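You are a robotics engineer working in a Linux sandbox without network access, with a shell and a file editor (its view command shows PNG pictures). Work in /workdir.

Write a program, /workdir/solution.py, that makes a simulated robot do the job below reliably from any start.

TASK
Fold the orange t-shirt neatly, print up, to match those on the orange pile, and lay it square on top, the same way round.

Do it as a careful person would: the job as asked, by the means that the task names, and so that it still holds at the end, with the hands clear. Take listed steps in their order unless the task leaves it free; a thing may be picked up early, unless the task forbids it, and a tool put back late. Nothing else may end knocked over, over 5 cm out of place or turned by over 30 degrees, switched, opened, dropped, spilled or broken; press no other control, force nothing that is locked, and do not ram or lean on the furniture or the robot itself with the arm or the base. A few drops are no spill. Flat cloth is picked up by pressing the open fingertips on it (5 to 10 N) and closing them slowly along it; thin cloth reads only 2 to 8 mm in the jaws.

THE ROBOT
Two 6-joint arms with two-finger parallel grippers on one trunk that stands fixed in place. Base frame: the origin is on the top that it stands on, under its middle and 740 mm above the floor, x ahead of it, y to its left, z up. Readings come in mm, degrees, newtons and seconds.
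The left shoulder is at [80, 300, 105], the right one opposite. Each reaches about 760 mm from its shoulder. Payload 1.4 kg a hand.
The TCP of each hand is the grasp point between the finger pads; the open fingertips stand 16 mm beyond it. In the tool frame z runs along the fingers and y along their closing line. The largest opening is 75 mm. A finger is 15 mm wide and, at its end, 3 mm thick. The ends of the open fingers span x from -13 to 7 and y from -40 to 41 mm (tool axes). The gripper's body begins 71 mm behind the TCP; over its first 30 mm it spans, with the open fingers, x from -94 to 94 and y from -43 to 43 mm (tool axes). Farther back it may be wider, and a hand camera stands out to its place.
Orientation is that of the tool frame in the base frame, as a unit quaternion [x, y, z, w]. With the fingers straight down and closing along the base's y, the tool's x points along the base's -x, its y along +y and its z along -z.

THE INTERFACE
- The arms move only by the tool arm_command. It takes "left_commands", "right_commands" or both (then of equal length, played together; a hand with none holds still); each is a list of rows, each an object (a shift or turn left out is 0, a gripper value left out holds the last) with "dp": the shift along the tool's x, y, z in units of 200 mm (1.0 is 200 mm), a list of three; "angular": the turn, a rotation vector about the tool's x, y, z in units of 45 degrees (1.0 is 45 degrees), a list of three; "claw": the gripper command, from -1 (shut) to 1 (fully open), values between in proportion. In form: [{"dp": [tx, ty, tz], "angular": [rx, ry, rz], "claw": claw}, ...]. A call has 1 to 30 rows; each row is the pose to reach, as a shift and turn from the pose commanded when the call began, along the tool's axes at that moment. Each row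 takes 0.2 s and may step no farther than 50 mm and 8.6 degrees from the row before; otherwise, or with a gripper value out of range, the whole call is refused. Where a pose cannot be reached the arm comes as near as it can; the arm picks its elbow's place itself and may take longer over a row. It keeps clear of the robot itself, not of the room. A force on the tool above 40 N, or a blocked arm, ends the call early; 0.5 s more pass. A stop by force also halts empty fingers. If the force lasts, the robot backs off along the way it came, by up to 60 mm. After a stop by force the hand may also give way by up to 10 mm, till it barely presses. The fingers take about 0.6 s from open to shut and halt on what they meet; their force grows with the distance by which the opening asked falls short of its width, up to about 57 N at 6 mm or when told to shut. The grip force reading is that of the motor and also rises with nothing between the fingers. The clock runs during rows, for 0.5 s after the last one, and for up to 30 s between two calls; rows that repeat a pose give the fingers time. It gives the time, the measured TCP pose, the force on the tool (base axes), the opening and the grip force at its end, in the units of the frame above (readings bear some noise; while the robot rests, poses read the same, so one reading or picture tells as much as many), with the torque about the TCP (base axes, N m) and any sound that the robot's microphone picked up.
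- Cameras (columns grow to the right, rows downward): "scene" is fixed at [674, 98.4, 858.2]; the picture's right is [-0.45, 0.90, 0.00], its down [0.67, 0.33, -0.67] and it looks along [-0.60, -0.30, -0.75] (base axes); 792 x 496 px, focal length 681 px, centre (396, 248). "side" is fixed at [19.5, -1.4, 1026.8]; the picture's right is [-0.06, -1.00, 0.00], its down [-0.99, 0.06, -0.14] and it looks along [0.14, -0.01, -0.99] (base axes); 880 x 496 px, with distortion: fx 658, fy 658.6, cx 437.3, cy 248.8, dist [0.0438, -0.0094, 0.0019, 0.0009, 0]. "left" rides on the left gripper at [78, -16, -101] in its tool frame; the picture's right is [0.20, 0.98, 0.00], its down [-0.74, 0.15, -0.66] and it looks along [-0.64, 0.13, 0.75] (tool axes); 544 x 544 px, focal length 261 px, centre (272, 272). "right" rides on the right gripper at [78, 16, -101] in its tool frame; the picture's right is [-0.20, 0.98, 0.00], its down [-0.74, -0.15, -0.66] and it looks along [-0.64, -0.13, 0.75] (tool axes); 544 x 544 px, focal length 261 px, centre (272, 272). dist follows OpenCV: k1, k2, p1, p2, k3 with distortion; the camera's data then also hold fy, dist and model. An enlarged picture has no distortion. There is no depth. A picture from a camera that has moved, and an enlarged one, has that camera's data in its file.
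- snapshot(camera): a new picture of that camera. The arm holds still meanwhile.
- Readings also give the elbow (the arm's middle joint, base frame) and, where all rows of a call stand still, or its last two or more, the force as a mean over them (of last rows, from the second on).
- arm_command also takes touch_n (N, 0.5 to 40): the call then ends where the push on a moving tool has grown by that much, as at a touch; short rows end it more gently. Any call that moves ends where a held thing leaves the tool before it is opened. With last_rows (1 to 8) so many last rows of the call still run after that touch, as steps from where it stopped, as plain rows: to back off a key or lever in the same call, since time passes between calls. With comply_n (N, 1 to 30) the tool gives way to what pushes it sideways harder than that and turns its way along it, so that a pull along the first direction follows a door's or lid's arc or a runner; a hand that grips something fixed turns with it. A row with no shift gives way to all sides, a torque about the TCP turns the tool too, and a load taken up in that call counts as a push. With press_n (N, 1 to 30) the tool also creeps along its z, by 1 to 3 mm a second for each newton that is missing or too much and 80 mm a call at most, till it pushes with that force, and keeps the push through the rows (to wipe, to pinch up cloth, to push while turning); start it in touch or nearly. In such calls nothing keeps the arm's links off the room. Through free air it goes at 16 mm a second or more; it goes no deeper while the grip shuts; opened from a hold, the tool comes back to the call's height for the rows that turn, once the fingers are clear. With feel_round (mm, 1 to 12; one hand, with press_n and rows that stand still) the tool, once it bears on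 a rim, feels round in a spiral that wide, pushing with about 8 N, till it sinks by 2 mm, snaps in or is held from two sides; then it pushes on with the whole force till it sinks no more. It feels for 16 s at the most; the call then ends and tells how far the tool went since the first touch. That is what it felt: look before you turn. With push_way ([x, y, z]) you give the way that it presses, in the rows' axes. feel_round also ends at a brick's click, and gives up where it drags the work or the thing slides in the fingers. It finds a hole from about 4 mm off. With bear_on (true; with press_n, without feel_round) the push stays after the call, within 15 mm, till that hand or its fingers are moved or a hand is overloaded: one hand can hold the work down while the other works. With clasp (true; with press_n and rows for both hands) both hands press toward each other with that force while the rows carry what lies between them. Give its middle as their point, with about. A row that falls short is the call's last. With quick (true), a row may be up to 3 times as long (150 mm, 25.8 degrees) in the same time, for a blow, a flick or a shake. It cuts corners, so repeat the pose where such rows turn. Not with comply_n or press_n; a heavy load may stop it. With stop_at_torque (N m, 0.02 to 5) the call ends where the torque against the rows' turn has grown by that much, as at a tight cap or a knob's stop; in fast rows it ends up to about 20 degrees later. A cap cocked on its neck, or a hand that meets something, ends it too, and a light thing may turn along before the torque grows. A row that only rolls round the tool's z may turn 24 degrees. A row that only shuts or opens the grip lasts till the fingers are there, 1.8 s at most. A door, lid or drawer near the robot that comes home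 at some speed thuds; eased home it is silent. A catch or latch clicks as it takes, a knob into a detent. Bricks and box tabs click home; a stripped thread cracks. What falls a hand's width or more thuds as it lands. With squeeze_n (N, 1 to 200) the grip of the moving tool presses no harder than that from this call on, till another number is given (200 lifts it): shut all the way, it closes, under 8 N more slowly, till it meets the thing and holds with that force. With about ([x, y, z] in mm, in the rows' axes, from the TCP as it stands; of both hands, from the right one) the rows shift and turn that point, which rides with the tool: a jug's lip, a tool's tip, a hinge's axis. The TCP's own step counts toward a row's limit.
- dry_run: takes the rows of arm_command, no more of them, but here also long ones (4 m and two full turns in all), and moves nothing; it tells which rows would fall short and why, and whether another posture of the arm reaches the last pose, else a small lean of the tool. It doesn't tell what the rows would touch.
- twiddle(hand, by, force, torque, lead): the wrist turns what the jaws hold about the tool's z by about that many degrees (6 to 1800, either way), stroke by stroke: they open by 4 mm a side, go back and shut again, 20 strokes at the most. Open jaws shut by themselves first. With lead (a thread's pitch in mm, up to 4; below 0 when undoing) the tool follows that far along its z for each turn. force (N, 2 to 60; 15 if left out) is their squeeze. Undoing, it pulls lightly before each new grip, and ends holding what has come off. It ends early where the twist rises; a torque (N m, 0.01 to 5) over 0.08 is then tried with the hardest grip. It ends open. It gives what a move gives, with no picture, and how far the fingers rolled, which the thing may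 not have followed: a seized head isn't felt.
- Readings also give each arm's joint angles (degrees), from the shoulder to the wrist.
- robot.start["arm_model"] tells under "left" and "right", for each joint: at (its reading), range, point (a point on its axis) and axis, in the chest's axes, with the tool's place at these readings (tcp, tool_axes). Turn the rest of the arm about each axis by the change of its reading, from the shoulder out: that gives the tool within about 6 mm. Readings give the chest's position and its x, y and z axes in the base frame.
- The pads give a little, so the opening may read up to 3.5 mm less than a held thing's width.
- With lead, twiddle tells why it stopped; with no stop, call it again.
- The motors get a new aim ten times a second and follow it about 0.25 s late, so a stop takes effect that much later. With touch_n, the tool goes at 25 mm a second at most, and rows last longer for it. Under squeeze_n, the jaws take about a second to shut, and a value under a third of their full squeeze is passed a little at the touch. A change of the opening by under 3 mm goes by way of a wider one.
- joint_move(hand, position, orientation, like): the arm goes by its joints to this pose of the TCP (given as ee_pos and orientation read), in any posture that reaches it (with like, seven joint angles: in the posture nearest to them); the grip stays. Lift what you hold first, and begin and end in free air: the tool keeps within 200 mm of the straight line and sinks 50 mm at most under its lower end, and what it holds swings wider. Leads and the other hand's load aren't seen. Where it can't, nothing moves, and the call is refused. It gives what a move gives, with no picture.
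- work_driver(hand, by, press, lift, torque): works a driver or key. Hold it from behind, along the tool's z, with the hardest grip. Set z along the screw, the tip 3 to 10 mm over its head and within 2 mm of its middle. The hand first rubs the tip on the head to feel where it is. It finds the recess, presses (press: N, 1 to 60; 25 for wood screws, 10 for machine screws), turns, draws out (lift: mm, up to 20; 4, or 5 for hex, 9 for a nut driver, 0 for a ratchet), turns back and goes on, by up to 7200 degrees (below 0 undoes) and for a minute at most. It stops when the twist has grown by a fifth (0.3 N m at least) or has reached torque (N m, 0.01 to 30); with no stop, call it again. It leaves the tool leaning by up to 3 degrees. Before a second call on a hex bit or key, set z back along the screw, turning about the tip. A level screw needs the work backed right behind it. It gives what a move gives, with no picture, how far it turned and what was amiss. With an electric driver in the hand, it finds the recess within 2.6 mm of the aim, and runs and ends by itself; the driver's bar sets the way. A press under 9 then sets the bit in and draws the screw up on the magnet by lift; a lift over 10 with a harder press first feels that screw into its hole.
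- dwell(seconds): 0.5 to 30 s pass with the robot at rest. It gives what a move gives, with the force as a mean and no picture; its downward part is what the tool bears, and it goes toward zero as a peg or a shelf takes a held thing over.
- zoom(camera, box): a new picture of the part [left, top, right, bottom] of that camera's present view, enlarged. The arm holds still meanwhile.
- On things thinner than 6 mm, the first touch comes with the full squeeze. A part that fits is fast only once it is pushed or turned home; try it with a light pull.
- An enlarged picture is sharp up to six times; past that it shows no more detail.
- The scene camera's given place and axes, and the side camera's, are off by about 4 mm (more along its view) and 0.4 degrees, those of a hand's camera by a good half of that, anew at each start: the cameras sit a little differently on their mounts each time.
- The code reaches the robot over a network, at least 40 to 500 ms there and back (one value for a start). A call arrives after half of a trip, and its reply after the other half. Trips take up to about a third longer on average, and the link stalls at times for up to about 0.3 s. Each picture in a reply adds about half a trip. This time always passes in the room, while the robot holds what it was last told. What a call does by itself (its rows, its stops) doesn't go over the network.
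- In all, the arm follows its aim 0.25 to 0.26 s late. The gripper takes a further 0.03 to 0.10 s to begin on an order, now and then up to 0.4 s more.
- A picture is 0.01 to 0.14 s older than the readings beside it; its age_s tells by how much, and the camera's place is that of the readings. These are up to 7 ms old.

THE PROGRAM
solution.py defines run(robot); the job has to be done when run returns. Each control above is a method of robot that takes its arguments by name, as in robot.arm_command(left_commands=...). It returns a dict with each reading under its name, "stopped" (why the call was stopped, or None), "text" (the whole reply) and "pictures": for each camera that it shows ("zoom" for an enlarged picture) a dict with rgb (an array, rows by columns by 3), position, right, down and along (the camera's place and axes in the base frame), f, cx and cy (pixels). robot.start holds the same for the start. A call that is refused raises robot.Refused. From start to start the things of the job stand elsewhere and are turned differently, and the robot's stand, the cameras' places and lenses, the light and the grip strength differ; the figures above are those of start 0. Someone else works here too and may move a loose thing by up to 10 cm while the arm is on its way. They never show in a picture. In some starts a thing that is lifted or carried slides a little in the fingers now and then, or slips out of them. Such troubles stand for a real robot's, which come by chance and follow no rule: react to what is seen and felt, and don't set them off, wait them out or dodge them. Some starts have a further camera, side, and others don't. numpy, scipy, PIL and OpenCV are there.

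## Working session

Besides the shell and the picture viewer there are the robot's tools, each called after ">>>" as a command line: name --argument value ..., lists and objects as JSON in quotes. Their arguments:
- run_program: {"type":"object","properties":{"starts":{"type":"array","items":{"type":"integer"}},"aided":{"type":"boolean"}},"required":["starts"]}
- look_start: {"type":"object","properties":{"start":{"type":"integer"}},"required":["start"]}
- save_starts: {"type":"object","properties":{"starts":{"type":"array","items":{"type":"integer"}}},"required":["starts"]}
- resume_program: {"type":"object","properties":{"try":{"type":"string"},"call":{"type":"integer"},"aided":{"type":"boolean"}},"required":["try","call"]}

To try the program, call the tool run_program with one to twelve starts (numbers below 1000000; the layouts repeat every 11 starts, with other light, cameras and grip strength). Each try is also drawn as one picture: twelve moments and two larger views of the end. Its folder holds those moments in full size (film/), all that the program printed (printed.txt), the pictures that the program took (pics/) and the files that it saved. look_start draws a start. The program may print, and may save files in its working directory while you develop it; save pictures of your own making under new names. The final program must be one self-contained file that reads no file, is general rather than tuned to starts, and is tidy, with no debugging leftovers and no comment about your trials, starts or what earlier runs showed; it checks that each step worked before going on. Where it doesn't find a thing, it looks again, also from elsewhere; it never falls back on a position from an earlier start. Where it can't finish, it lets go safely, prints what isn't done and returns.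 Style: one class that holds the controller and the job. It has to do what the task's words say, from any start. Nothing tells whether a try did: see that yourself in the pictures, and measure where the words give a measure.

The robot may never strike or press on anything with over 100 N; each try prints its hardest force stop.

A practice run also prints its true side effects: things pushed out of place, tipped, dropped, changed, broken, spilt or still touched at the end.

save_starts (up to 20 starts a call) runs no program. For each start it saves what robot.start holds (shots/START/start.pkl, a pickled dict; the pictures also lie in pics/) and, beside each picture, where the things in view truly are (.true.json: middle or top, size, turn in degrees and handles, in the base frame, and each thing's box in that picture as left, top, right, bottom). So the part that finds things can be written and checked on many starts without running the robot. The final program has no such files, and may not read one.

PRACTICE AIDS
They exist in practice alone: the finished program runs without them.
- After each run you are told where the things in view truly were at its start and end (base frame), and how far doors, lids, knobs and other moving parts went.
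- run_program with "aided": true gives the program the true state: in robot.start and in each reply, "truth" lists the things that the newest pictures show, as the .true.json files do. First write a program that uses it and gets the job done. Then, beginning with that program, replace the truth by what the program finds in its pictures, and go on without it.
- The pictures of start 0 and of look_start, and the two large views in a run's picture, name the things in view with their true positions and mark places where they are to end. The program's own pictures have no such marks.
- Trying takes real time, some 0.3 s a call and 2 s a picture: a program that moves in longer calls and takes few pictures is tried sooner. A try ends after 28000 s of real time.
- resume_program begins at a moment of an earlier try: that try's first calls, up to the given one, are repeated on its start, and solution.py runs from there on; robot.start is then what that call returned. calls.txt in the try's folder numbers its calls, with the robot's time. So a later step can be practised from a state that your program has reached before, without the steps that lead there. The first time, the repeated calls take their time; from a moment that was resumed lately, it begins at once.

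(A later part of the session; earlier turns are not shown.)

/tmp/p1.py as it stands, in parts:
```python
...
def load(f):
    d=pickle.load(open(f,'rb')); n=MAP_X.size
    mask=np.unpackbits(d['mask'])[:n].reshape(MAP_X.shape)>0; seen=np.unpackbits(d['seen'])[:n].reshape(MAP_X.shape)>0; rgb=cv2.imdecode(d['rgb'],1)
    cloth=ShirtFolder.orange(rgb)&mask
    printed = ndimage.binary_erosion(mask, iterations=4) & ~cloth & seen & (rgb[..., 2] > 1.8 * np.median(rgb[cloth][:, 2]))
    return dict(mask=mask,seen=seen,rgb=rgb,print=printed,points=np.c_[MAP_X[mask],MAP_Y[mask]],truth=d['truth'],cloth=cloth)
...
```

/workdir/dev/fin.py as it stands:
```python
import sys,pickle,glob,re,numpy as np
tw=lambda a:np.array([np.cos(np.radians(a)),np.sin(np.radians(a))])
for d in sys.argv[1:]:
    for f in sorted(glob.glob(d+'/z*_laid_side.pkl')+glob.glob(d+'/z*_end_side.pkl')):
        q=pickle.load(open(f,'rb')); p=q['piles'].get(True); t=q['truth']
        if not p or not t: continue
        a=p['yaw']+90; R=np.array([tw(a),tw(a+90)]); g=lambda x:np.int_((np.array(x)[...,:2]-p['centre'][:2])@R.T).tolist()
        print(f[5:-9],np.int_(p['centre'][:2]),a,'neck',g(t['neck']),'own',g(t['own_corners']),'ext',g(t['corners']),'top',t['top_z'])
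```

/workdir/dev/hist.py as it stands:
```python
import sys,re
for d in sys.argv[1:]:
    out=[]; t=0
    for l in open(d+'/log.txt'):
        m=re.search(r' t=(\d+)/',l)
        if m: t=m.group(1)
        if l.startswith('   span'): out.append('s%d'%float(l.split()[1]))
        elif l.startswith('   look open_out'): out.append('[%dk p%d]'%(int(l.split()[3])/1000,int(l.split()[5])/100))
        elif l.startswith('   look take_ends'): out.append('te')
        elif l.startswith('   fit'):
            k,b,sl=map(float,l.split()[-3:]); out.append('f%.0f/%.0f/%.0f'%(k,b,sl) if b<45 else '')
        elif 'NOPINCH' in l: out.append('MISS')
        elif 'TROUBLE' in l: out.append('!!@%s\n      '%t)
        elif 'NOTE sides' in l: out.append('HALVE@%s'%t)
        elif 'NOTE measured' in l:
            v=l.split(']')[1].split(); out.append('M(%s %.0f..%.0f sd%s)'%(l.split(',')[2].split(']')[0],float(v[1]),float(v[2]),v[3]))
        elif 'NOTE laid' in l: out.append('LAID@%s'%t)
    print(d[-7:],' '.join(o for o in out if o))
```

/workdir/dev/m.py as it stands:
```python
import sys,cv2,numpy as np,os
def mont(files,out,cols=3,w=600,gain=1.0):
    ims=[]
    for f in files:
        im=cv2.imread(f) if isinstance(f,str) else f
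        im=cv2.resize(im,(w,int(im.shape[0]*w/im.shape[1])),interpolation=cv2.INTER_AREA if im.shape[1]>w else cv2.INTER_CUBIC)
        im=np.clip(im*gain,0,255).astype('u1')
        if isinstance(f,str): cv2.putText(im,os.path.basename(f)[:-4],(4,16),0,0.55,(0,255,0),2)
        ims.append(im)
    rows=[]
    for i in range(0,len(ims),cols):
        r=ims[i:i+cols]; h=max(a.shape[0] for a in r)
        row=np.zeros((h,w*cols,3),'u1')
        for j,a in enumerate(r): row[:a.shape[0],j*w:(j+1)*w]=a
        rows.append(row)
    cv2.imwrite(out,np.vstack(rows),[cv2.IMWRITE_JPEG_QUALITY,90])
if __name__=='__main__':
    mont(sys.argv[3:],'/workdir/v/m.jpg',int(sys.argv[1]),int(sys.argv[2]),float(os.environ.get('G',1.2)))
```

```bash
cd /workdir && python3 dev/hist.py runs/036_start* 2>&1 | cut -c1-260; python3 dev/fin.py runs/036_start*; python3 dev/rect.py 4 runs/036_start*/z*_laid_side.pkl
```

```text
start33 [31k p0] te te s523 [69k p0] s446 [108k p4] f12/24/75 s326 [127k p0] f24/23/54 s319 !!@183
       [73k p0] te s525 [83k p0] f114/37/131 s345 [111k p6] f16/22/105 s521 [72k p0] s402 [101k p11] f12/36/152 s426 [81k p0] s411 [55k p1] s454 [34k p1] [38k p2] !!@428
       [38k p2] te
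start34 [31k p0] te s501 [99k p0] s347 [121k p10] f78/20/68 HALVE@101 s310 M( 200.8 214..1 sd-235.5) !!@175
       [61k p8] te te s489 [46k p0] s480 [72k p1] s473 [91k p0] f204/31/60 s319 [134k p10] f54/21/68 HALVE@353 s322 M( 201.5 218..1 sd-253.5) !!@424
       [65k p10] te te
start35 [31k p0] te te te s416 [60k p6] s433 [105k p0] s521 [107k p0] f155/18/82 s354 [142k p0] f32/8/39 s315 M( -23.5 221..1 sd-264.1) M( 273.5 224..1 sd-108.3) M( 273.5 224..1 sd-107.9) LAID@484
start36 [30k p0] te s392 [60k p1] s440 [93k p0] s528 [104k p0] f166/16/82 s352 [153k p0] f37/11/16 s298 M( -23.3 221..1 sd-258.8) M( 272.2 222..1 sd-107.5) M( 272.2 222..1 sd-107.6) LAID@413
start37 [33k p0] te s471 [65k p0] f267/37/89 s349 [121k p11] s521 [97k p5] f44/19/88 MISS [94k p0] s357 [150k p12] f18/14/31 HALVE@168 s325 M( 206.1 226..2 sd-219.8) M( 267.9 228..2 sd-130.8) M( 267.8 228..2 sd-130.9) LAID@357
start38 [30k p0] te te s458 [70k p0] s369 [72k p0] s440 [45k p1] !!@164
       [39k p1] MISS [39k p1] te te s527 [60k p8] s308 [125k p0] f84/12/56 s309 M( -20.5 194..1 sd-200.2) !!@328
       [87k p8] s362 [72k p0] f252/28/40 !!@375
       [88k p3] s345 [148k p0] f54/10/23 s302 M( -19.0 214..1 sd-210.3) M( 275.3 204..6 sd-98.4) M( 275.6 204..6 sd-98.9) !!@600
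      
start39 [30k p0] te te s422 [59k p3] s474 [94k p0] f207/41/56 s547 [108k p0] f160/22/80 s353 [135k p0] f37/13/57 s290 M( -28.1 231..2 sd-251.5) M( 263.2 225..5 sd-131.6) M( 263.3 226..5 sd-131.5) LAID@424
start40 [31k p0] te te s520 [84k p2] s481 [97k p0] f192/29/76 s351 [140k p10] f44/10/24 HALVE@145 s313 M( 203.3 204..3 sd-196.4) !!@190
       [86k p8] te s493 [89k p6] s483 [92k p0] f210/29/75 s357 [144k p10] f40/12/37 HALVE@293 s323 M( 204.3 197..2 sd-209.4) !!@338
       [88k p7] te s483 [57k p0] s351 [69k p0] s497 [36k p0] [38k p0] te
start41 [31k p0] te s473 [57k p0] s403 [122k p0] s510 [99k p0] f185/22/71 s364 [147k p0] f35/12/40 s308 M( -23.5 224..2 sd-229.8) M( 270.9 232..4 sd-115.4) M( 270.7 233..4 sd-115.1) LAID@425
start42 [30k p0] te te te s406 [66k p4] s242 [58k p3] f234/35/77 s353 [123k p0] s512 [100k p0] f0/26/157 s354 [143k p0] f36/14/38 s311 M( -15.1 213..3 sd-217.4) M( 278.6 214..2 sd-125.4) M( 278.6 214..2 sd-125.8) LAID@450
start43 [30k p0] te s425 [89k p2] MISS [99k p4] te s515 [82k p0] f256/44/41 MISS [99k p0] te s536 [88k p0] s515 [109k p0] f160/20/66 s349 [130k p0] f45/14/45 s310 M( -21.3 220..2 sd-199.7) M( 264.1 224..3 sd-103.7) M( 264.2 224..3 sd-103.7) !!@431
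      
start44 [31k p0] te te s533 [93k p0] !!@116
       [59k p0] te s525 [69k p4] MISS [67k p6] te s543 [64k p0] s407 [124k p0] f61/33/84 s344 [128k p9] f19/24/53 HALVE@309 s302 M( 203.0 220..2 sd-202.0) M( 273.3 227..1 sd-110.5) M( 273.3 227..1 sd-110.3) LAID@578
036_start35/z252_laid [ 329 -126] 6.0 neck [121, 30] own [[113, 83], [97, 23], [65, 20], [-20, -17]] ext [[-118, 117], [-83, -77], [125, -81], [109, 111]] top 84.0
036_start35/z309_end [ 131 -564] 5.0 neck [114, 29] own [[109, 77], [90, 20], [58, 16], [-28, -18]] ext [[-124, 118], [-92, -78], [116, -86], [106, 110]] top 83.0
036_start36/z229_laid [ 336 -145] -10.0 neck [106, 9] own [[-89, -16], [-27, 88], [39, 70], [-24, 13]] ext [[-147, -47], [90, -74], [101, 109], [-103, 130]] top 86.0
036_start37/z225_laid [338 117] 186.0 neck [126, 18] own [[103, 110], [63, 34], [2, 53], [42, 2]] ext [[-118, 110], [-102, -73], [113, -82], [108, 124]] top 96.0
036_start37/z274_end [272 491] 182.0 neck [128, 12] own [[105, 106], [66, 29], [4, 47], [44, -2]] ext [[-114, 105], [-100, -78], [114, -88], [111, 118]] top 96.0
036_start39/z246_laid [ 288 -177] 22.0 neck [121, 1] own [[100, 50], [63, 28], [3, 30], [-14, -29]] ext [[-107, 109], [-107, -75], [120, -77], [107, 100]] top 108.0
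036_start41/z231_laid [ 308 -176] 19.0 neck [123, 12] own [[96, 61], [111, -13], [80, 40], [12, -26]] ext [[-119, 101], [-124, -43], [123, -102], [109, 105]] top 85.0
036_start41/z286_end [ 170 -511] 14.0 neck [115, 9] own [[90, 57], [104, -17], [74, 37], [4, -28]] ext [[-125, 100], [-131, -44], [114, -107], [103, 101]] top 85.0
036_start42/z256_laid [ 330 -191] -18.0 neck [112, 9] own [[101, 55], [85, -6], [28, 35], [-23, 0]] ext [[-125, -77], [84, -109], [105, 97], [-102, 125]] top 81.0
036_start44/z292_laid [332 116] 177.0 neck [109, 36] own [[85, 110], [50, 34], [-15, 34], [-67, 33]] ext [[-118, -86], [112, -43], [93, 121], [-125, 106]] top 97.0
036_start44/z343_end [203 525] 177.0 neck [114, 31] own [[92, 104], [53, 32], [-11, 32], [-63, 34]] ext [[-116, -86], [86, -74], [101, 114], [-113, 110]] top 96.0
```

View /workdir/v/m.jpg

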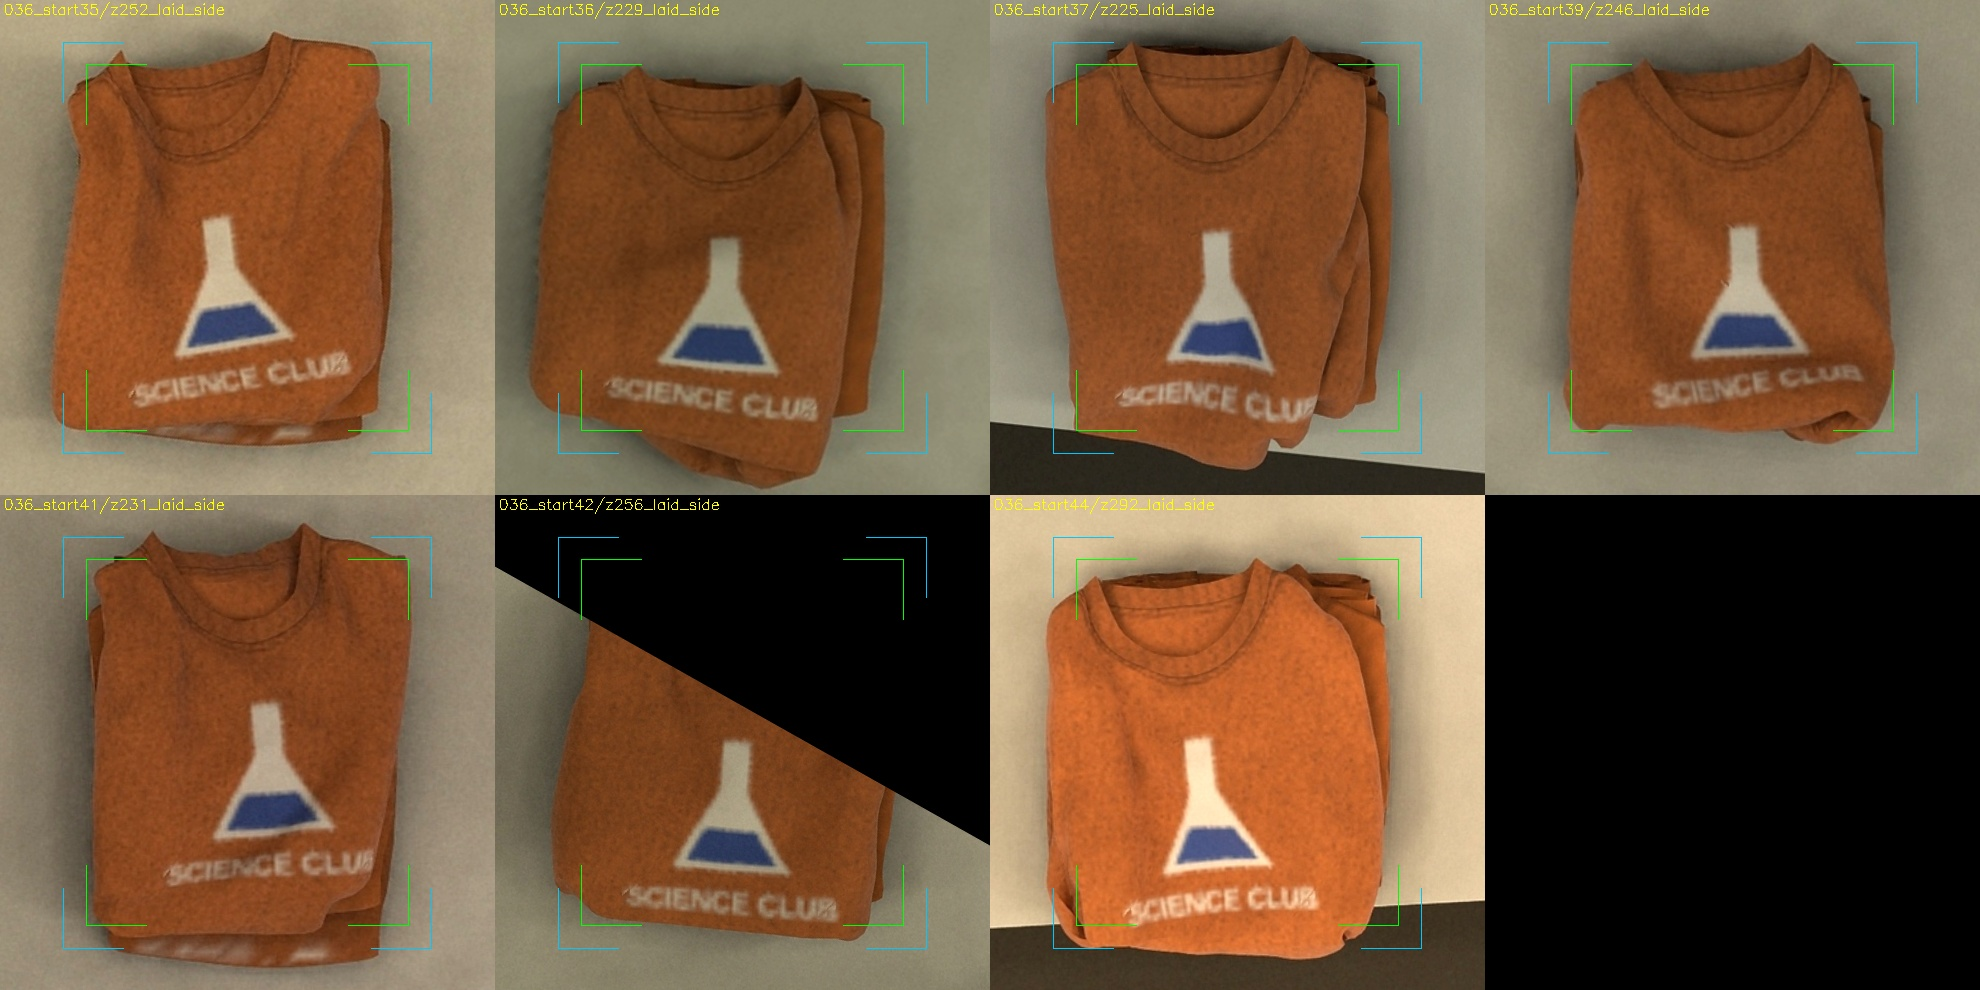

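```bash
cd /workdir && for s in 33 34 38 40 43; do echo "=== $s"; grep -B7 "TROUBLE" runs/036_start$s/log.txt | grep -v -E "slabs|STAGE|^   T " | cut -c1-420; done; for s in 36 39; do echo "== $s"; grep -B2 -A2 "40 N\|stopped" runs/036_start$s/log.txt | cut -c1-300; done
```

```text
=== 33
   span 319.3
#91 halve/lay_down 19 t=176/1360 l[438, 24, 36] F[-7, 2, -2] w3.8 r[316, -246, 41] F[1, 3, 2] w3.1 
#92 halve/release 5 t=178/1375 l[454, 26, 100] F[-7, 4, -2] w45.5 r[318, -252, 81] F[0, 1, -1] w45.1 
#94 release/travel 22 t=183/1382 l[325, 347, 363] F[2, 0, 4] w45.5 r[322, -345, 360] F[-2, 1, -6] w45.1 
   look measure area 72572 print 0
   TROUBLE prepare the print does not show
--
#219 dry_run ["right hand would fall short: row 12 (row 12: the arm would meet the robot's body; short by 17.0 mm and 0.0 degrees; no clear posture reaches the last pose from here; it does with the tool turned by [-9.0, 10.0, 6.0] degrees about the base axes)"]
#220 dry_run ["right hand would fall short: row 12 (row 12: the arm would meet the robot's body; short by 17.0 mm and 0.0 degrees; no clear posture reaches the last pose from here; it does with the tool turned by [-9.0, 10.0, 6.0] degrees about the base axes)"]
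#221 dry_run ["right hand would fall short: row 12 (row 12: the arm would meet the robot's body; short by 17.0 mm and 0.0 degrees; no clear posture reaches the last pose from here; it does with the tool turned by [-9.0, 10.0, 6.0] degrees about the base axes)"]
#222 dry_run ["right hand would fall short: row 12 (row 12: the arm would meet the robot's body; short by 17.0 mm and 0.0 degrees; no clear posture reaches the last pose from here; it does with the tool turned by [-9.0, 10.0, 6.0] degrees about the base axes)"]
#223 dry_run ["right hand would fall short: row 12 (row 12: the arm would meet the robot's body; short by 17.0 mm and 0.0 degrees; no clear posture reaches the last pose from here; it does with the tool turned by [-9.0, 10.0, 6.0] degrees about the base axes)"]
#225 <genexpr>/travel 22 t=427/3098 l[141, -229, 57] F[2, -6, 1] w45.1 
#226 pinch/pinch 18 t=428/3105 l[139, -230, 31] F[2, -2, 8] w44.8 ['left hand out of reach, approached as far as the arm can: row 4 (row 4: the arm would meet the other arm; short by 7.0 mm and 0.0 degrees)']
   TROUBLE prepare a move ended early (it fell short)
=== 34
#83 fold_sides/follow 2 t=166/1079 l[255, 242, 360] F[0, -2, 2] w5.4 r[273, 55, 368] F[-2, -3, -6] w3.6 
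#84 fold_sides/follow 3 t=167/1092 l[228, 238, 322] F[0, 2, 2] w5.4 r[229, 49, 305] F[2, 4, 5] w3.6 
#85 fold_sides/follow 3 t=169/1106 l[216, 245, 272] F[1, -3, 2] w5.4 r[221, 55, 290] F[0, 0, 2] w3.6 
#86 fold_sides/follow 5 t=171/1127 l[272, 243, 206] F[0, 2, 1] w5.4 r[278, 52, 207] F[0, 1, 3] w3.6 
#87 fold_sides/follow 4 t=172/1145 l[342, 236, 149] F[0, 1, 1] w5.4 r[347, 48, 138] F[-4, -2, -2] w3.6 
#88 fold_sides/follow 4 t=174/1162 l[375, 241, 88] F[-22, -2, 1] w5.4 r[402, 59, 85] F[-7, -3, -2] w3.6 ['the left forearm leant on something, up to 31 N', 'hardest press of base, trunk or arm so far: 31 N']
#89 fold_sides/follow 3 t=175/1175 l[368, 240, 92] F[-11, -1, 4] w5.4 r[409, 61, 70] F[3, 3, 0] w3.6 ['the left forearm leant on something, up to 46 N', 'hardest press of base, trunk or arm so far: 46 N', 'stopped in row 3 (left hand): the arm was blocked (forearm on something outside); the commanded pose is now the measured one']
   TROUBLE prepare a move ended early (stopped in row 3 (left hand): the arm was blocked (forearm on something outside); the commanded pose is now the measured one)
--
#205 fold_sides/follow 2 t=415/2921 l[267, 247, 367] F[0, 2, 3] w6.5 r[274, 47, 364] F[1, 0, 2] w4.0 ['hardest press of base, trunk or arm so far: 46 N']
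#206 fold_sides/follow 3 t=416/2929 l[224, 246, 317] F[0, 2, 2] w6.5 r[226, 48, 297] F[2, 3, 5] w4.0 ['hardest press of base, trunk or arm so far: 46 N']
#207 fold_sides/follow 2 t=418/2935 l[214, 249, 272] F[1, -2, 2] w6.1 r[223, 50, 286] F[0, -1, -1] w4.0 ['hardest press of base, trunk or arm so far: 46 N']
#208 fold_sides/follow 4 t=419/2944 l[268, 247, 206] F[0, 1, 1] w6.1 r[277, 45, 209] F[-1, 0, 2] w4.0 ['hardest press of base, trunk or arm so far: 46 N']
#209 fold_sides/follow 4 t=421/2953 l[345, 245, 149] F[0, 1, 1] w6.1 r[348, 47, 146] F[0, 1, 1] w4.0 ['hardest press of base, trunk or arm so far: 46 N']
#210 fold_sides/follow 4 t=423/2965 l[381, 247, 88] F[-17, -2, 0] w6.1 r[400, 49, 80] F[-1, 0, 0] w4.0 ['the left forearm leant on something, up to 24 N', 'hardest press of base, trunk or arm so far: 46 N']
#211 fold_sides/follow 3 t=424/2975 l[374, 246, 90] F[-2, 0, 4] w6.1 r[411, 54, 57] F[6, 5, 0] w4.0 ['the left forearm leant on something, up to 46 N', 'hardest press of base, trunk or arm so far: 46 N', 'stopped in row 3 (left hand): the arm was blocked (forearm on something outside); the commanded pose is now the measured one']
   TROUBLE prepare a move ended early (stopped in row 3 (left hand): the arm was blocked (forearm on something outside); the commanded pose is now the measured one)
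=== 38
   fit 180 [287.1, 128.2, 187.6] 321.6 76.8 28.0
#72 better_grip/release 5 t=148/1271 r[170, -216, 99] F[0, 0, -1] w45.5 
#74 release/travel 2 t=149/1282 r[245, -216, 153] F[-1, 0, -2] w45.5 
#76 <genexpr>/travel 12 t=152/1309 r[288, 92, 73] F[0, -1, 1] w45.5 
#77 pinch/pinch 17 t=162/1385 r[291, 101, 53] F[0, 0, -2] w2.2 
   PINCH None ('right', [291, 100], 76, [9, 38])
#78 hang_up/hang_up 19 t=164/1396 l[196, 207, 127] F[-2, 0, -2] w3.3 r[310, 103, 153] F[-2, -5, -2] w2.2 ['left hand out of reach, approached as far as the arm can: row 3 (row 3: the arm would meet the other arm; short by 7.0 mm and 0.0 degrees)']
   TROUBLE prepare a move ended early (it fell short)
--
#159 halve/release 5 t=323/2506 l[483, 29, 71] F[0, 0, -1] w44.8 r[358, -245, 80] F[0, 0, -2] w45.1 
#161 release/travel 22 t=328/2513 l[324, 345, 362] F[1, 0, 1] w44.8 r[322, -347, 357] F[0, 2, -5] w45.1 
   look measure area 86892 print 870
   NOTE measured [261.5, -42.6, -20.5] -57.5 193.6 1.2 -200.2 213.5 tops [24, -38, -50, -56, -58, -60, -58, -57, -56, -54, -51, -49, -46, -44, -41, -26, -17]
   TROUBLE prepare the shirt did not fold neatly in half
--
   fit 180 [314.0, -5.6, 177.8] 251.8 28.1 40.0
#184 better_grip/release 5 t=364/2803 r[123, -178, 102] F[1, -1, -2] w44.8 
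#186 release/travel 3 t=365/2811 r[239, -177, 154] F[-2, 0, -2] w44.8 
#188 <genexpr>/travel 12 t=369/2830 r[296, 129, 79] F[0, 0, 1] w44.8 
#189 pinch/pinch 18 t=374/2862 r[297, 141, 57] F[-2, -3, -2] w2.2 
   PINCH None ('right', [296, 136], 85, [2, 29])
#190 hang_up/hang_up 19 t=375/2868 l[127, 176, 53] F[2, -1, 1] w4.1 r[293, 128, 51] F[0, 1, 0] w2.2 ['left hand out of reach, approached as far as the arm can: row 2 (row 2: the arm would meet the other arm; short by 42.0 mm and 0.0 degrees)', 'right hand out of reach, approached as far as the arm can: row 2 (row 2: the arm would meet the other arm; short by 27.0 mm and 3.0 degrees)', 'stopped in row 2 (left hand): t
   TROUBLE prepare a move ended early (stopped in row 2 (left hand): the arm was blocked (arm near the other arm); the commanded pose is now the measured one)
--
   aim left [-10.4, 5.8]
   aim right [0.4, -1.0]
#337 pinch_any/travel 1 t=585/3395 l[262, 229, 66] F[-2, 1, -1] w44.8 r[276, 43, 77] F[0, 0, 1] w45.1 
#338 pinch/pinch 16 t=600/3462 l[264, 226, 34] F[0, -1, -2] w5.2 r[273, 46, 31] F[-2, -1, -3] w3.3 
   PINCH None ('left', [267, 223], -84, [1, -19]) ('right', [274, 48], 95, [-2, 24])
   NOTE hold {'line': array([264.92053032, 150.23914561,  95.58374945]), 'side': 1, 'left': {'along': np.float64(78.22878092690252), 'spare': np.float64(3.1713780038374786), 'error': array([6.76705952, 9.79111361]), 'yaw': np.float64(-180.0)}, 'right': {'along': np.float64(-99.48043135563886), 'spare': np.float64(1.2883250635879897), 'error': array([-1.00011109, -0.28013745]), 'yaw': np.float64(1.4210854715202004e-14
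   TROUBLE stack the arms cannot pass each other
=== 40
#90 halve/release 5 t=185/1357 l[135, 149, 85] F[-2, 0, -2] w45.0 r[269, -127, 81] F[0, 0, -2] w45.4 
#92 release/travel 22 t=190/1367 l[320, 346, 358] F[-2, -1, -8] w45.0 r[319, -346, 357] F[-2, 1, -7] w45.4 
   look measure area 85416 print 809
   NOTE measured [360.5, 68.3, 203.3] -36.5 203.8 3.2 -196.4 220.1 tops [35, -7, -10, -27, -35, -38, -38, -38, -36, -35, -34, -34, -32, -30, -28, -24, -21]
   TROUBLE prepare the shirt did not fold neatly in half
--
#169 halve/release 5 t=333/2373 l[133, 156, 84] F[0, 1, -2] w45.0 r[272, -131, 86] F[0, 0, -1] w44.6 
#171 release/travel 23 t=338/2382 l[319, 345, 359] F[-2, -1, -6] w45.0 r[317, -346, 356] F[-2, 1, -5] w44.6 
   look measure area 87148 print 773
   NOTE measured [356.1, 82.8, 204.3] -46.2 196.8 2.5 -209.4 209.1 tops [27, -14, -21, -25, -30, -35, -39, -42, -45, -46, -47, -48, -46, -46, -44, -40, -35]
   TROUBLE prepare the shirt did not fold neatly in half
=== 43
   aim left [-1.4, -5.8]
   aim right [-0.1, -21.6]
#236 pinch_any/travel 1 t=426/2548 l[294, 262, 73] F[1, 0, 2] w44.6 r[272, 69, 73] F[1, 0, 1] w45.0 
#237 pinch/pinch 16 t=431/2631 l[290, 259, 31] F[0, 0, -3] w4.3 r[270, 78, 34] F[-1, -1, -2] w4.0 
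   PINCH None ('left', [290, 258], -95, [-2, -19]) ('right', [268, 77], 84, [2, 24])
   NOTE hold {'line': array([279.95859558, 166.05326255,  84.22205461]), 'side': 1, 'left': {'along': np.float64(83.07151335086394), 'spare': np.float64(-0.03064843355519035), 'error': array([-5.90980274,  0.83203131]), 'yaw': np.float64(-180.0)}, 'right': {'along': np.float64(-103.6286036690427), 'spare': np.float64(-0.9558778483505976), 'error': array([-21.51903981,  -2.12659664]), 'yaw': np.float64(1.4210854715202
   TROUBLE stack the arms cannot pass each other
== 36
   floor 9.1
#136 push/push 1 t=258/2011 r[150, -742, 38] F[-1, 9, 0] w75.1 
#137 push/push 3 t=259/2012 r[150, -722, 33] F[-1, 10, -1] w75.1 ['stopped in row 3 (right hand): the force on the tool passed its limit at 40 N (the readings are from after the stop); the commanded pose is now the measured one']
#138 push/push 4 t=261/2013 r[141, -758, 104] F[2, -7, 4] w75.1 
#139 overlook/swing 9 t=264/2015 r[254, -408, 219] F[0, 0, 2] w75.1 
== 39
#60 release/travel 2 t=119/1147 l[244, 234, 152] F[-1, 0, -2] w44.9 
#62 <genexpr>/travel 6 t=122/1160 l[403, 147, 85] F[0, 0, 1] w44.9 
#63 pinch/pinch 17 t=125/1183 l[410, 145, 15] F[0, -1, 0] w12.4 ['stopped in row 10 (left hand): the held thing left the tool; the commanded pose is now the measured one']
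#64 pinch/pinch 6 t=127/1195 l[408, 144, 50] F[0, 0, -2] w2.2 
   PINCH None ('left', [407, 143], 41, [0, 0])
--
   floor 1.1
#168 push/push 1 t=305/2169 r[375, -621, 27] F[-5, 5, -1] w74.8 
#169 push/push 3 t=306/2170 r[369, -605, 19] F[-4, 7, -1] w74.8 ['stopped in row 3 (right hand): the force on the tool passed its limit at 40 N (the readings are from after the stop); the commanded pose is now the measured one']
#170 push/push 3 t=308/2171 r[371, -646, 91] F[3, -3, 0] w74.8 
#171 overlook/swing 10 t=311/2174 r[266, -371, 300] F[-1, 0, 2] w74.8 
```

```bash
cd /workdir && ls runs/036_start33/ | grep -E "^(v0[4-9]|z)" | grep -v pkl | tr '\n' ' '; python3 dev/m.py 4 480 $(ls runs/036_start33/v0[6-9]*.png) runs/036_start33/z*over_side.jpg $(ls runs/036_start40/v*_find_middle.png) runs/036_start40/z*half_side.jpg; grep -E "NOTE (sides|fold)|aim |PINCH None \('left.*right|pinch/pinch.* l\[.* r\[" runs/036_start40/log.txt | cut -c1-200; grep -A12 "STAGE over" runs/036_start33/log.txt | cut -c1-200
```

```text
v044_open_out.png v058_open_out.png v070_open_out.png v076_turn_hem_up.png v096_measure.png z077_over_side.jpg z078_over_scene.jpg z089_hang.jpg #62 pinch/pinch 17 t=127/987 l[425, 162, 53] F[-1, 0, -3] w4.0 r[392, -131, 54] F[-1, 0, -3] w2.5 
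   PINCH None ('left', [428, 165], 49, [0, 0]) ('right', [391, -133], -54, [0, 0])
   NOTE sides [498.4, -7.1, 179.2] [-164.0, 167.9]
   aim left [-10.0, 10.2]
   aim right [-8.9, -11.7]
#81 pinch/pinch 16 t=161/1172 l[284, 127, 56] F[0, 0, -3] w3.6 r[281, -131, 59] F[0, -1, -3] w2.2 
   PINCH None ('left', [283, 127], -90, [0, -14]) ('right', [278, -129], 89, [0, 9])
#141 pinch/pinch 17 t=275/2044 l[443, 85, 65] F[-6, 3, -1] w3.2 r[385, -193, 54] F[0, 0, -2] w1.8 
   PINCH None ('left', [439, 87], 31, [0, 0]) ('right', [384, -196], -67, [0, 0])
   NOTE sides [511.2, -14.8, 180.2] [-160.2, 173.8]
   aim left [-10.8, 10.6]
   aim right [-16.8, -10.4]
#160 pinch/pinch 16 t=309/2214 l[296, 120, 57] F[0, 0, -2] w3.2 r[304, -138, 56] F[0, -1, -2] w0.0 
   PINCH None ('left', [294, 120], -89, [0, -9]) ('right', [301, -138], 90, [0, 9])
   STAGE over {'name': 'orange t-shirt', 'centre': [372.0, -27.0, 3.0], 'corners': [[479.0, -158.0, -59.0], [469.0, 154.0, -48.0], [274.0, 145.0, 16.0], [283.0, -226.0, 2.0]], 'top_z': 40.0, 'own_corn
#80 <genexpr>/travel 15 t=152/1169 l[271, 129, 76] F[0, 0, 1] w45.1 r[276, -153, 77] F[0, 0, 1] w44.4 
   aim left [0.5, 1.4]
   aim right [-6.0, 0.7]
#84 pinch_any/travel 1 t=154/1172 l[277, 122, 74] F[0, 1, 1] w45.1 r[285, -148, 73] F[-2, 0, 0] w44.4 
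#85 pinch/pinch 16 t=165/1277 l[277, 122, 58] F[1, 0, -3] w3.8 r[286, -148, 57] F[0, 0, -3] w3.1 
   PINCH None ('left', [275, 119], -87, [0, -9]) ('right', [287, -145], 92, [0, 9])
#86 hang_up/hang_up 9 t=168/1299 l[376, 133, 329] F[-3, 1, -4] w3.8 r[376, -130, 327] F[-3, 0, -6] w3.1 
#87 hang_up/hang_up 1 t=168/1305 l[383, 148, 320] F[4, -4, 4] w3.8 r[386, -143, 325] F[4, 4, 5] w3.1 
#88 hang_up/hang_up 1 t=169/1311 l[384, 156, 324] F[2, -6, 6] w3.8 r[384, -155, 325] F[2, 6, 6] w3.1 
#89 hang_up/hang_up 4 t=171/1321 l[375, 152, 330] F[-2, -1, -4] w3.8 r[375, -151, 330] F[-2, 1, -4] w3.1 
   span 319.3
   STAGE mid {'name': 'orange t-shirt', 'centre': [385.0, -12.0, 222.0], 'corners': [[422.0, 193.0, 172.0], [406.0, 197.0, 182.0], [326.0, -149.0, 196.0], [407.0, -194.0, 251.0]], 'top_z': 332.0, 'own
```

View /workdir/v/m.jpg

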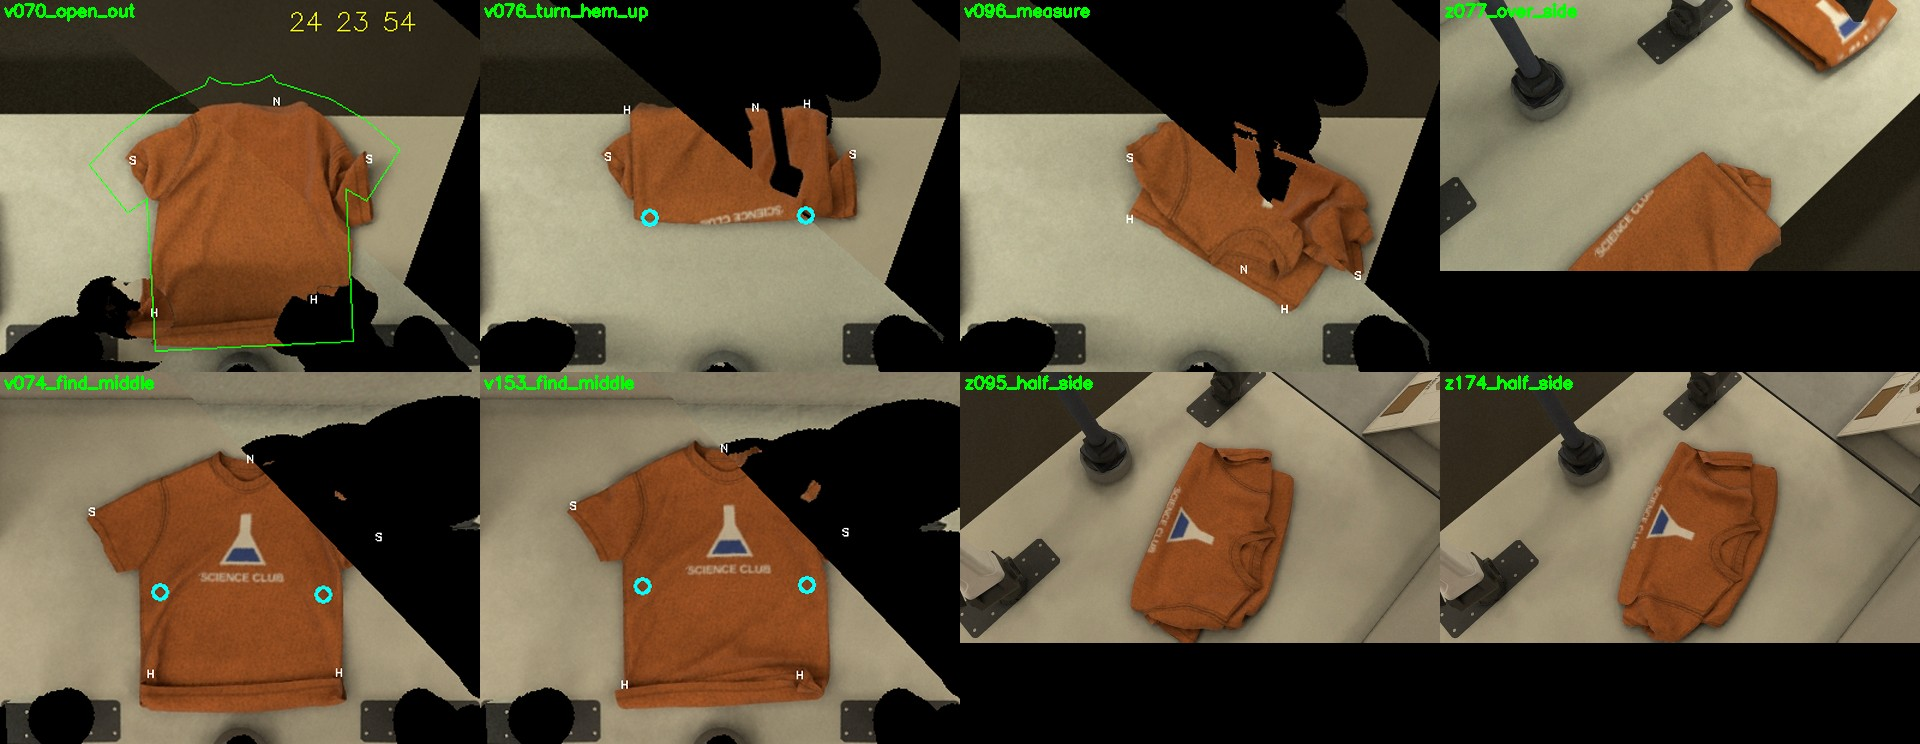

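```bash
cd /workdir && ls runs/036_start34/ | grep -E "^z" | grep -v pkl | tr '\n' ' '; ls runs/036_start34/pics | head -5; ls shots/34/pics shots/1/pics; python3 dev/m.py 2 950 shots/34/pics/*scene.png shots/34/pics/*side.png shots/1/pics/*scene.png shots/23/pics/*scene.png shots/12/pics/*scene.png runs/036_start34/z*hang_scene.jpg | tail -1; grep -E "PINCH None \('left.*right|NOTE hold" runs/036_start34/log.txt | cut -c1-500
```

```text
z063_hang.jpg z071_half_side.jpg z072_half_scene.jpg z081_hang_side.jpg z082_hang_scene.jpg z184_hang.jpg z192_half_side.jpg z193_half_scene.jpg z203_hang_side.jpg z204_hang_scene.jpg 000_left.json
000_left.png
000_right.json
000_right.png
000_scene.json
shots/1/pics:
000_left.json
000_left.png
000_left.true.json
000_right.json
000_right.png
000_right.true.json
000_scene.json
000_scene.png
000_scene.true.json
000_side.json
000_side.png
000_side.true.json

shots/34/pics:
000_left.json
000_left.png
000_left.true.json
000_right.json
000_right.png
000_right.true.json
000_scene.json
000_scene.png
000_scene.true.json
000_side.json
000_side.png
000_side.true.json
   PINCH None ('left', [254, 116], -84, [1, -14]) ('right', [275, -126], 95, [-1, 14])
   PINCH None ('left', [380, 3], 20, [0, 0]) ('right', [205, -41], 20, [37, 14])
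   NOTE hold {'line': array([314.31583876, -22.94588376,  20.83532907]), 'side': -1, 'left': {'along': np.float64(73.66125973496374), 'spare': np.float64(1.4683188336002233), 'error': array([ 3.56423894, -1.09449466]), 'yaw': np.float64(0.0)}, 'right': {'along': np.float64(-94.60056676331793), 'spare': np.float64(1.024639493140215), 'error': array([  0.27384869, -21.18529049]), 'yaw': np.float64(-2.1316282072803006e-14)}}
   PINCH None ('left', [454, 88], 29, [17, 9]) ('right', [377, -165], -53, [0, 0])
   PINCH None ('left', [300, 113], -91, [0, -9]) ('right', [285, -148], 88, [0, 9])
   PINCH None ('left', [402, -22], 25, [13, 6]) ('right', [225, -75], 17, [38, 12])
   NOTE hold {'line': array([333.07306838, -45.68745828,  21.47744162]), 'side': -1, 'left': {'along': np.float64(79.79717778294676), 'spare': np.float64(2.6244373713282982), 'error': array([2.08527754, 3.66330118]), 'yaw': np.float64(3.818461696733813)}, 'right': {'along': np.float64(-100.34984256476694), 'spare': np.float64(-0.39636843072517514), 'error': array([ -1.49547031, -11.08492828]), 'yaw': np.float64(-4.143405483956549)}}
```

View /workdir/v/m.jpg

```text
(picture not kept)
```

```bash
cd /workdir && cat > /tmp/cams.py <<'EOF'
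import pickle,numpy as np,cv2
np.set_printoptions(precision=2,suppress=True)
for s in range(40):
    st=pickle.load(open(f'shots/{s}/start.pkl','rb'))
    print(s,s%11,*[(c,np.int_(st['pictures'][c]['position']).tolist()) for c in('scene','side') if c in st['pictures']])
EOF
python3 /tmp/cams.py | sort -k2,2n -k1,1n | awk '{printf "%s   %s", $0, (NR%2?"":"\n")}'; cat shots/12/pics/000_scene.true.json | head -c 1500; python3 dev/m.py 2 950 shots/12/pics/*scene.png shots/12/pics/*side.png shots/12/pics/*left.png shots/34/pics/*left.png
```

```text
0 0 ('scene', [674, 98, 858]) ('side', [19, -1, 1026])   11 0 ('scene', [-35, 586, 764]) ('side', [241, 26, 1035])   
22 0 ('scene', [-74, 621, 708]) ('side', [210, 87, 1033])   33 0 ('scene', [8, -528, 831]) ('side', [442, -117, 982])   
1 1 ('scene', [147, 509, 858]) ('side', [137, -88, 1029])   12 1 ('scene', [-19, -656, 1166]) ('side', [-53, -2, 1003])   
23 1 ('scene', [232, 493, 868]) ('side', [62, -95, 1021])   34 1 ('scene', [-459, -77, 738]) ('side', [335, 164, 1001])   
2 2 ('scene', [-137, -620, 648]) ('side', [69, -133, 1012])   13 2 ('scene', [-41, -494, 828]) ('side', [242, 46, 1026])   
24 2 ('scene', [-48, -446, 861]) ('side', [311, 22, 1019])   35 2 ('scene', [84, 681, 661]) ('side', [228, 125, 1019])   
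3 3 ('scene', [97, 578, 796]) ('side', [299, 22, 1026])   14 3 ('scene', [-34, -507, 831]) ('side', [264, 8, 1031])   
25 3 ('scene', [183, 489, 876]) ('side', [16, -138, 1010])   36 3 ('scene', [-281, -494, 698]) ('side', [360, 123, 1004])   
4 4 ('scene', [131, -485, 859]) ('side', [82, 53, 1365])   15 4 ('scene', [724, -102, 818]) ('side', [29, -91, 999])   
26 4 ('scene', [-61, 601, 693]) ('side', [210, -70, 1018])   37 4 ('scene', [126, -672, 1156]) ('side', [-42, -8, 986])   
5 5 ('scene', [-289, -486, 694]) ('side', [84, -83, 1025])   16 5 ('scene', [25, 610, 747]) ('side', [138, -155, 1019])   
27 5 ('scene', [19, 641, 709]) ('side', [26, 53, 1020])   38 5 ('scene', [-322, -538, 598]) ('side', [-19, -56, 1010])   
6 6 ('scene', [-73, -580, 743]) ('side', [23, 104, 1014])   17 6 ('scene', [-51, 611, 718]) ('side', [349, -187, 992])   
28 6 ('scene', [110, 557, 815]) ('side', [102, -154, 1016])   39 6 ('scene', [-6, -629, 714]) ('side', [350, 40, 1013])   
7 7 ('scene', [-3, 662, 665]) ('side', [212, 135, 1020])   18 7 ('scene', [-6, -581, 764]) ('side', [132, 98, 1025])   
29 7 ('scene', [-22, 616, 718]) ('side', [-85, 6, 990])   8 8 ('scene', [188, 494, 866]) ('side', [262, -160, 1010])   
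19 8 ('scene', [46, 893, 959]) ('side', [49, 114, 1014])   30 8 ('scene', [92, 620, 743]) ('side', [-9, -46, 1009])   
9 9 ('scene', [-96, -568, 741]) ('side', [109, -25, 1029])   20 9 ('scene', [98, 551, 816]) ('side', [361, -183, 990])   
31 9 ('scene', [125, 516, 849]) ('side', [395, -253, 961])   10 10 ('scene', [-115, -715, 1089]) ('side', [275, -107, 1017])   
21 10 ('scene', [98, 686, 1154]) ('side', [70, 40, 1021])   32 10 ('scene', [-237, -548, 658]) ('side', [-22, 144, 991])   
{"time_s": 0.0, "things": [{"name": "orange t-shirt", "centre": [162.0, -102.0, 30.0], "corners": [[57.0, -19.0, 15.0], [164.0, -208.0, 13.0], [278.0, -124.0, 6.0], [149.0, -2.0, 9.0]], "top_z": 88.0, "own_corners": [[82.0, -91.0, 2.0], [154.0, -132.0, 4.0], [160.0, -189.0, 1.0], [96.0, -20.0, 1.0]], "lies_open": 0.18, "neck": [263.0, -115.0, 9.0], "box": [327, 284, 427, 382]}, {"name": "folded orange t-shirt", "centre": [112.0, -540.0, 10.0], "size": [215.0, 244.0, 21.0], "yaw": -63.0, "tilt": 0, "foot_top_z": [-2.0, 22.0]}, {"name": "folded orange t-shirt", "centre": [106.0, -549.0, 31.0], "size": [215.0, 244.0, 21.0], "yaw": -60.0, "tilt": 0, "foot_top_z": [21.0, 41.0]}]}
```

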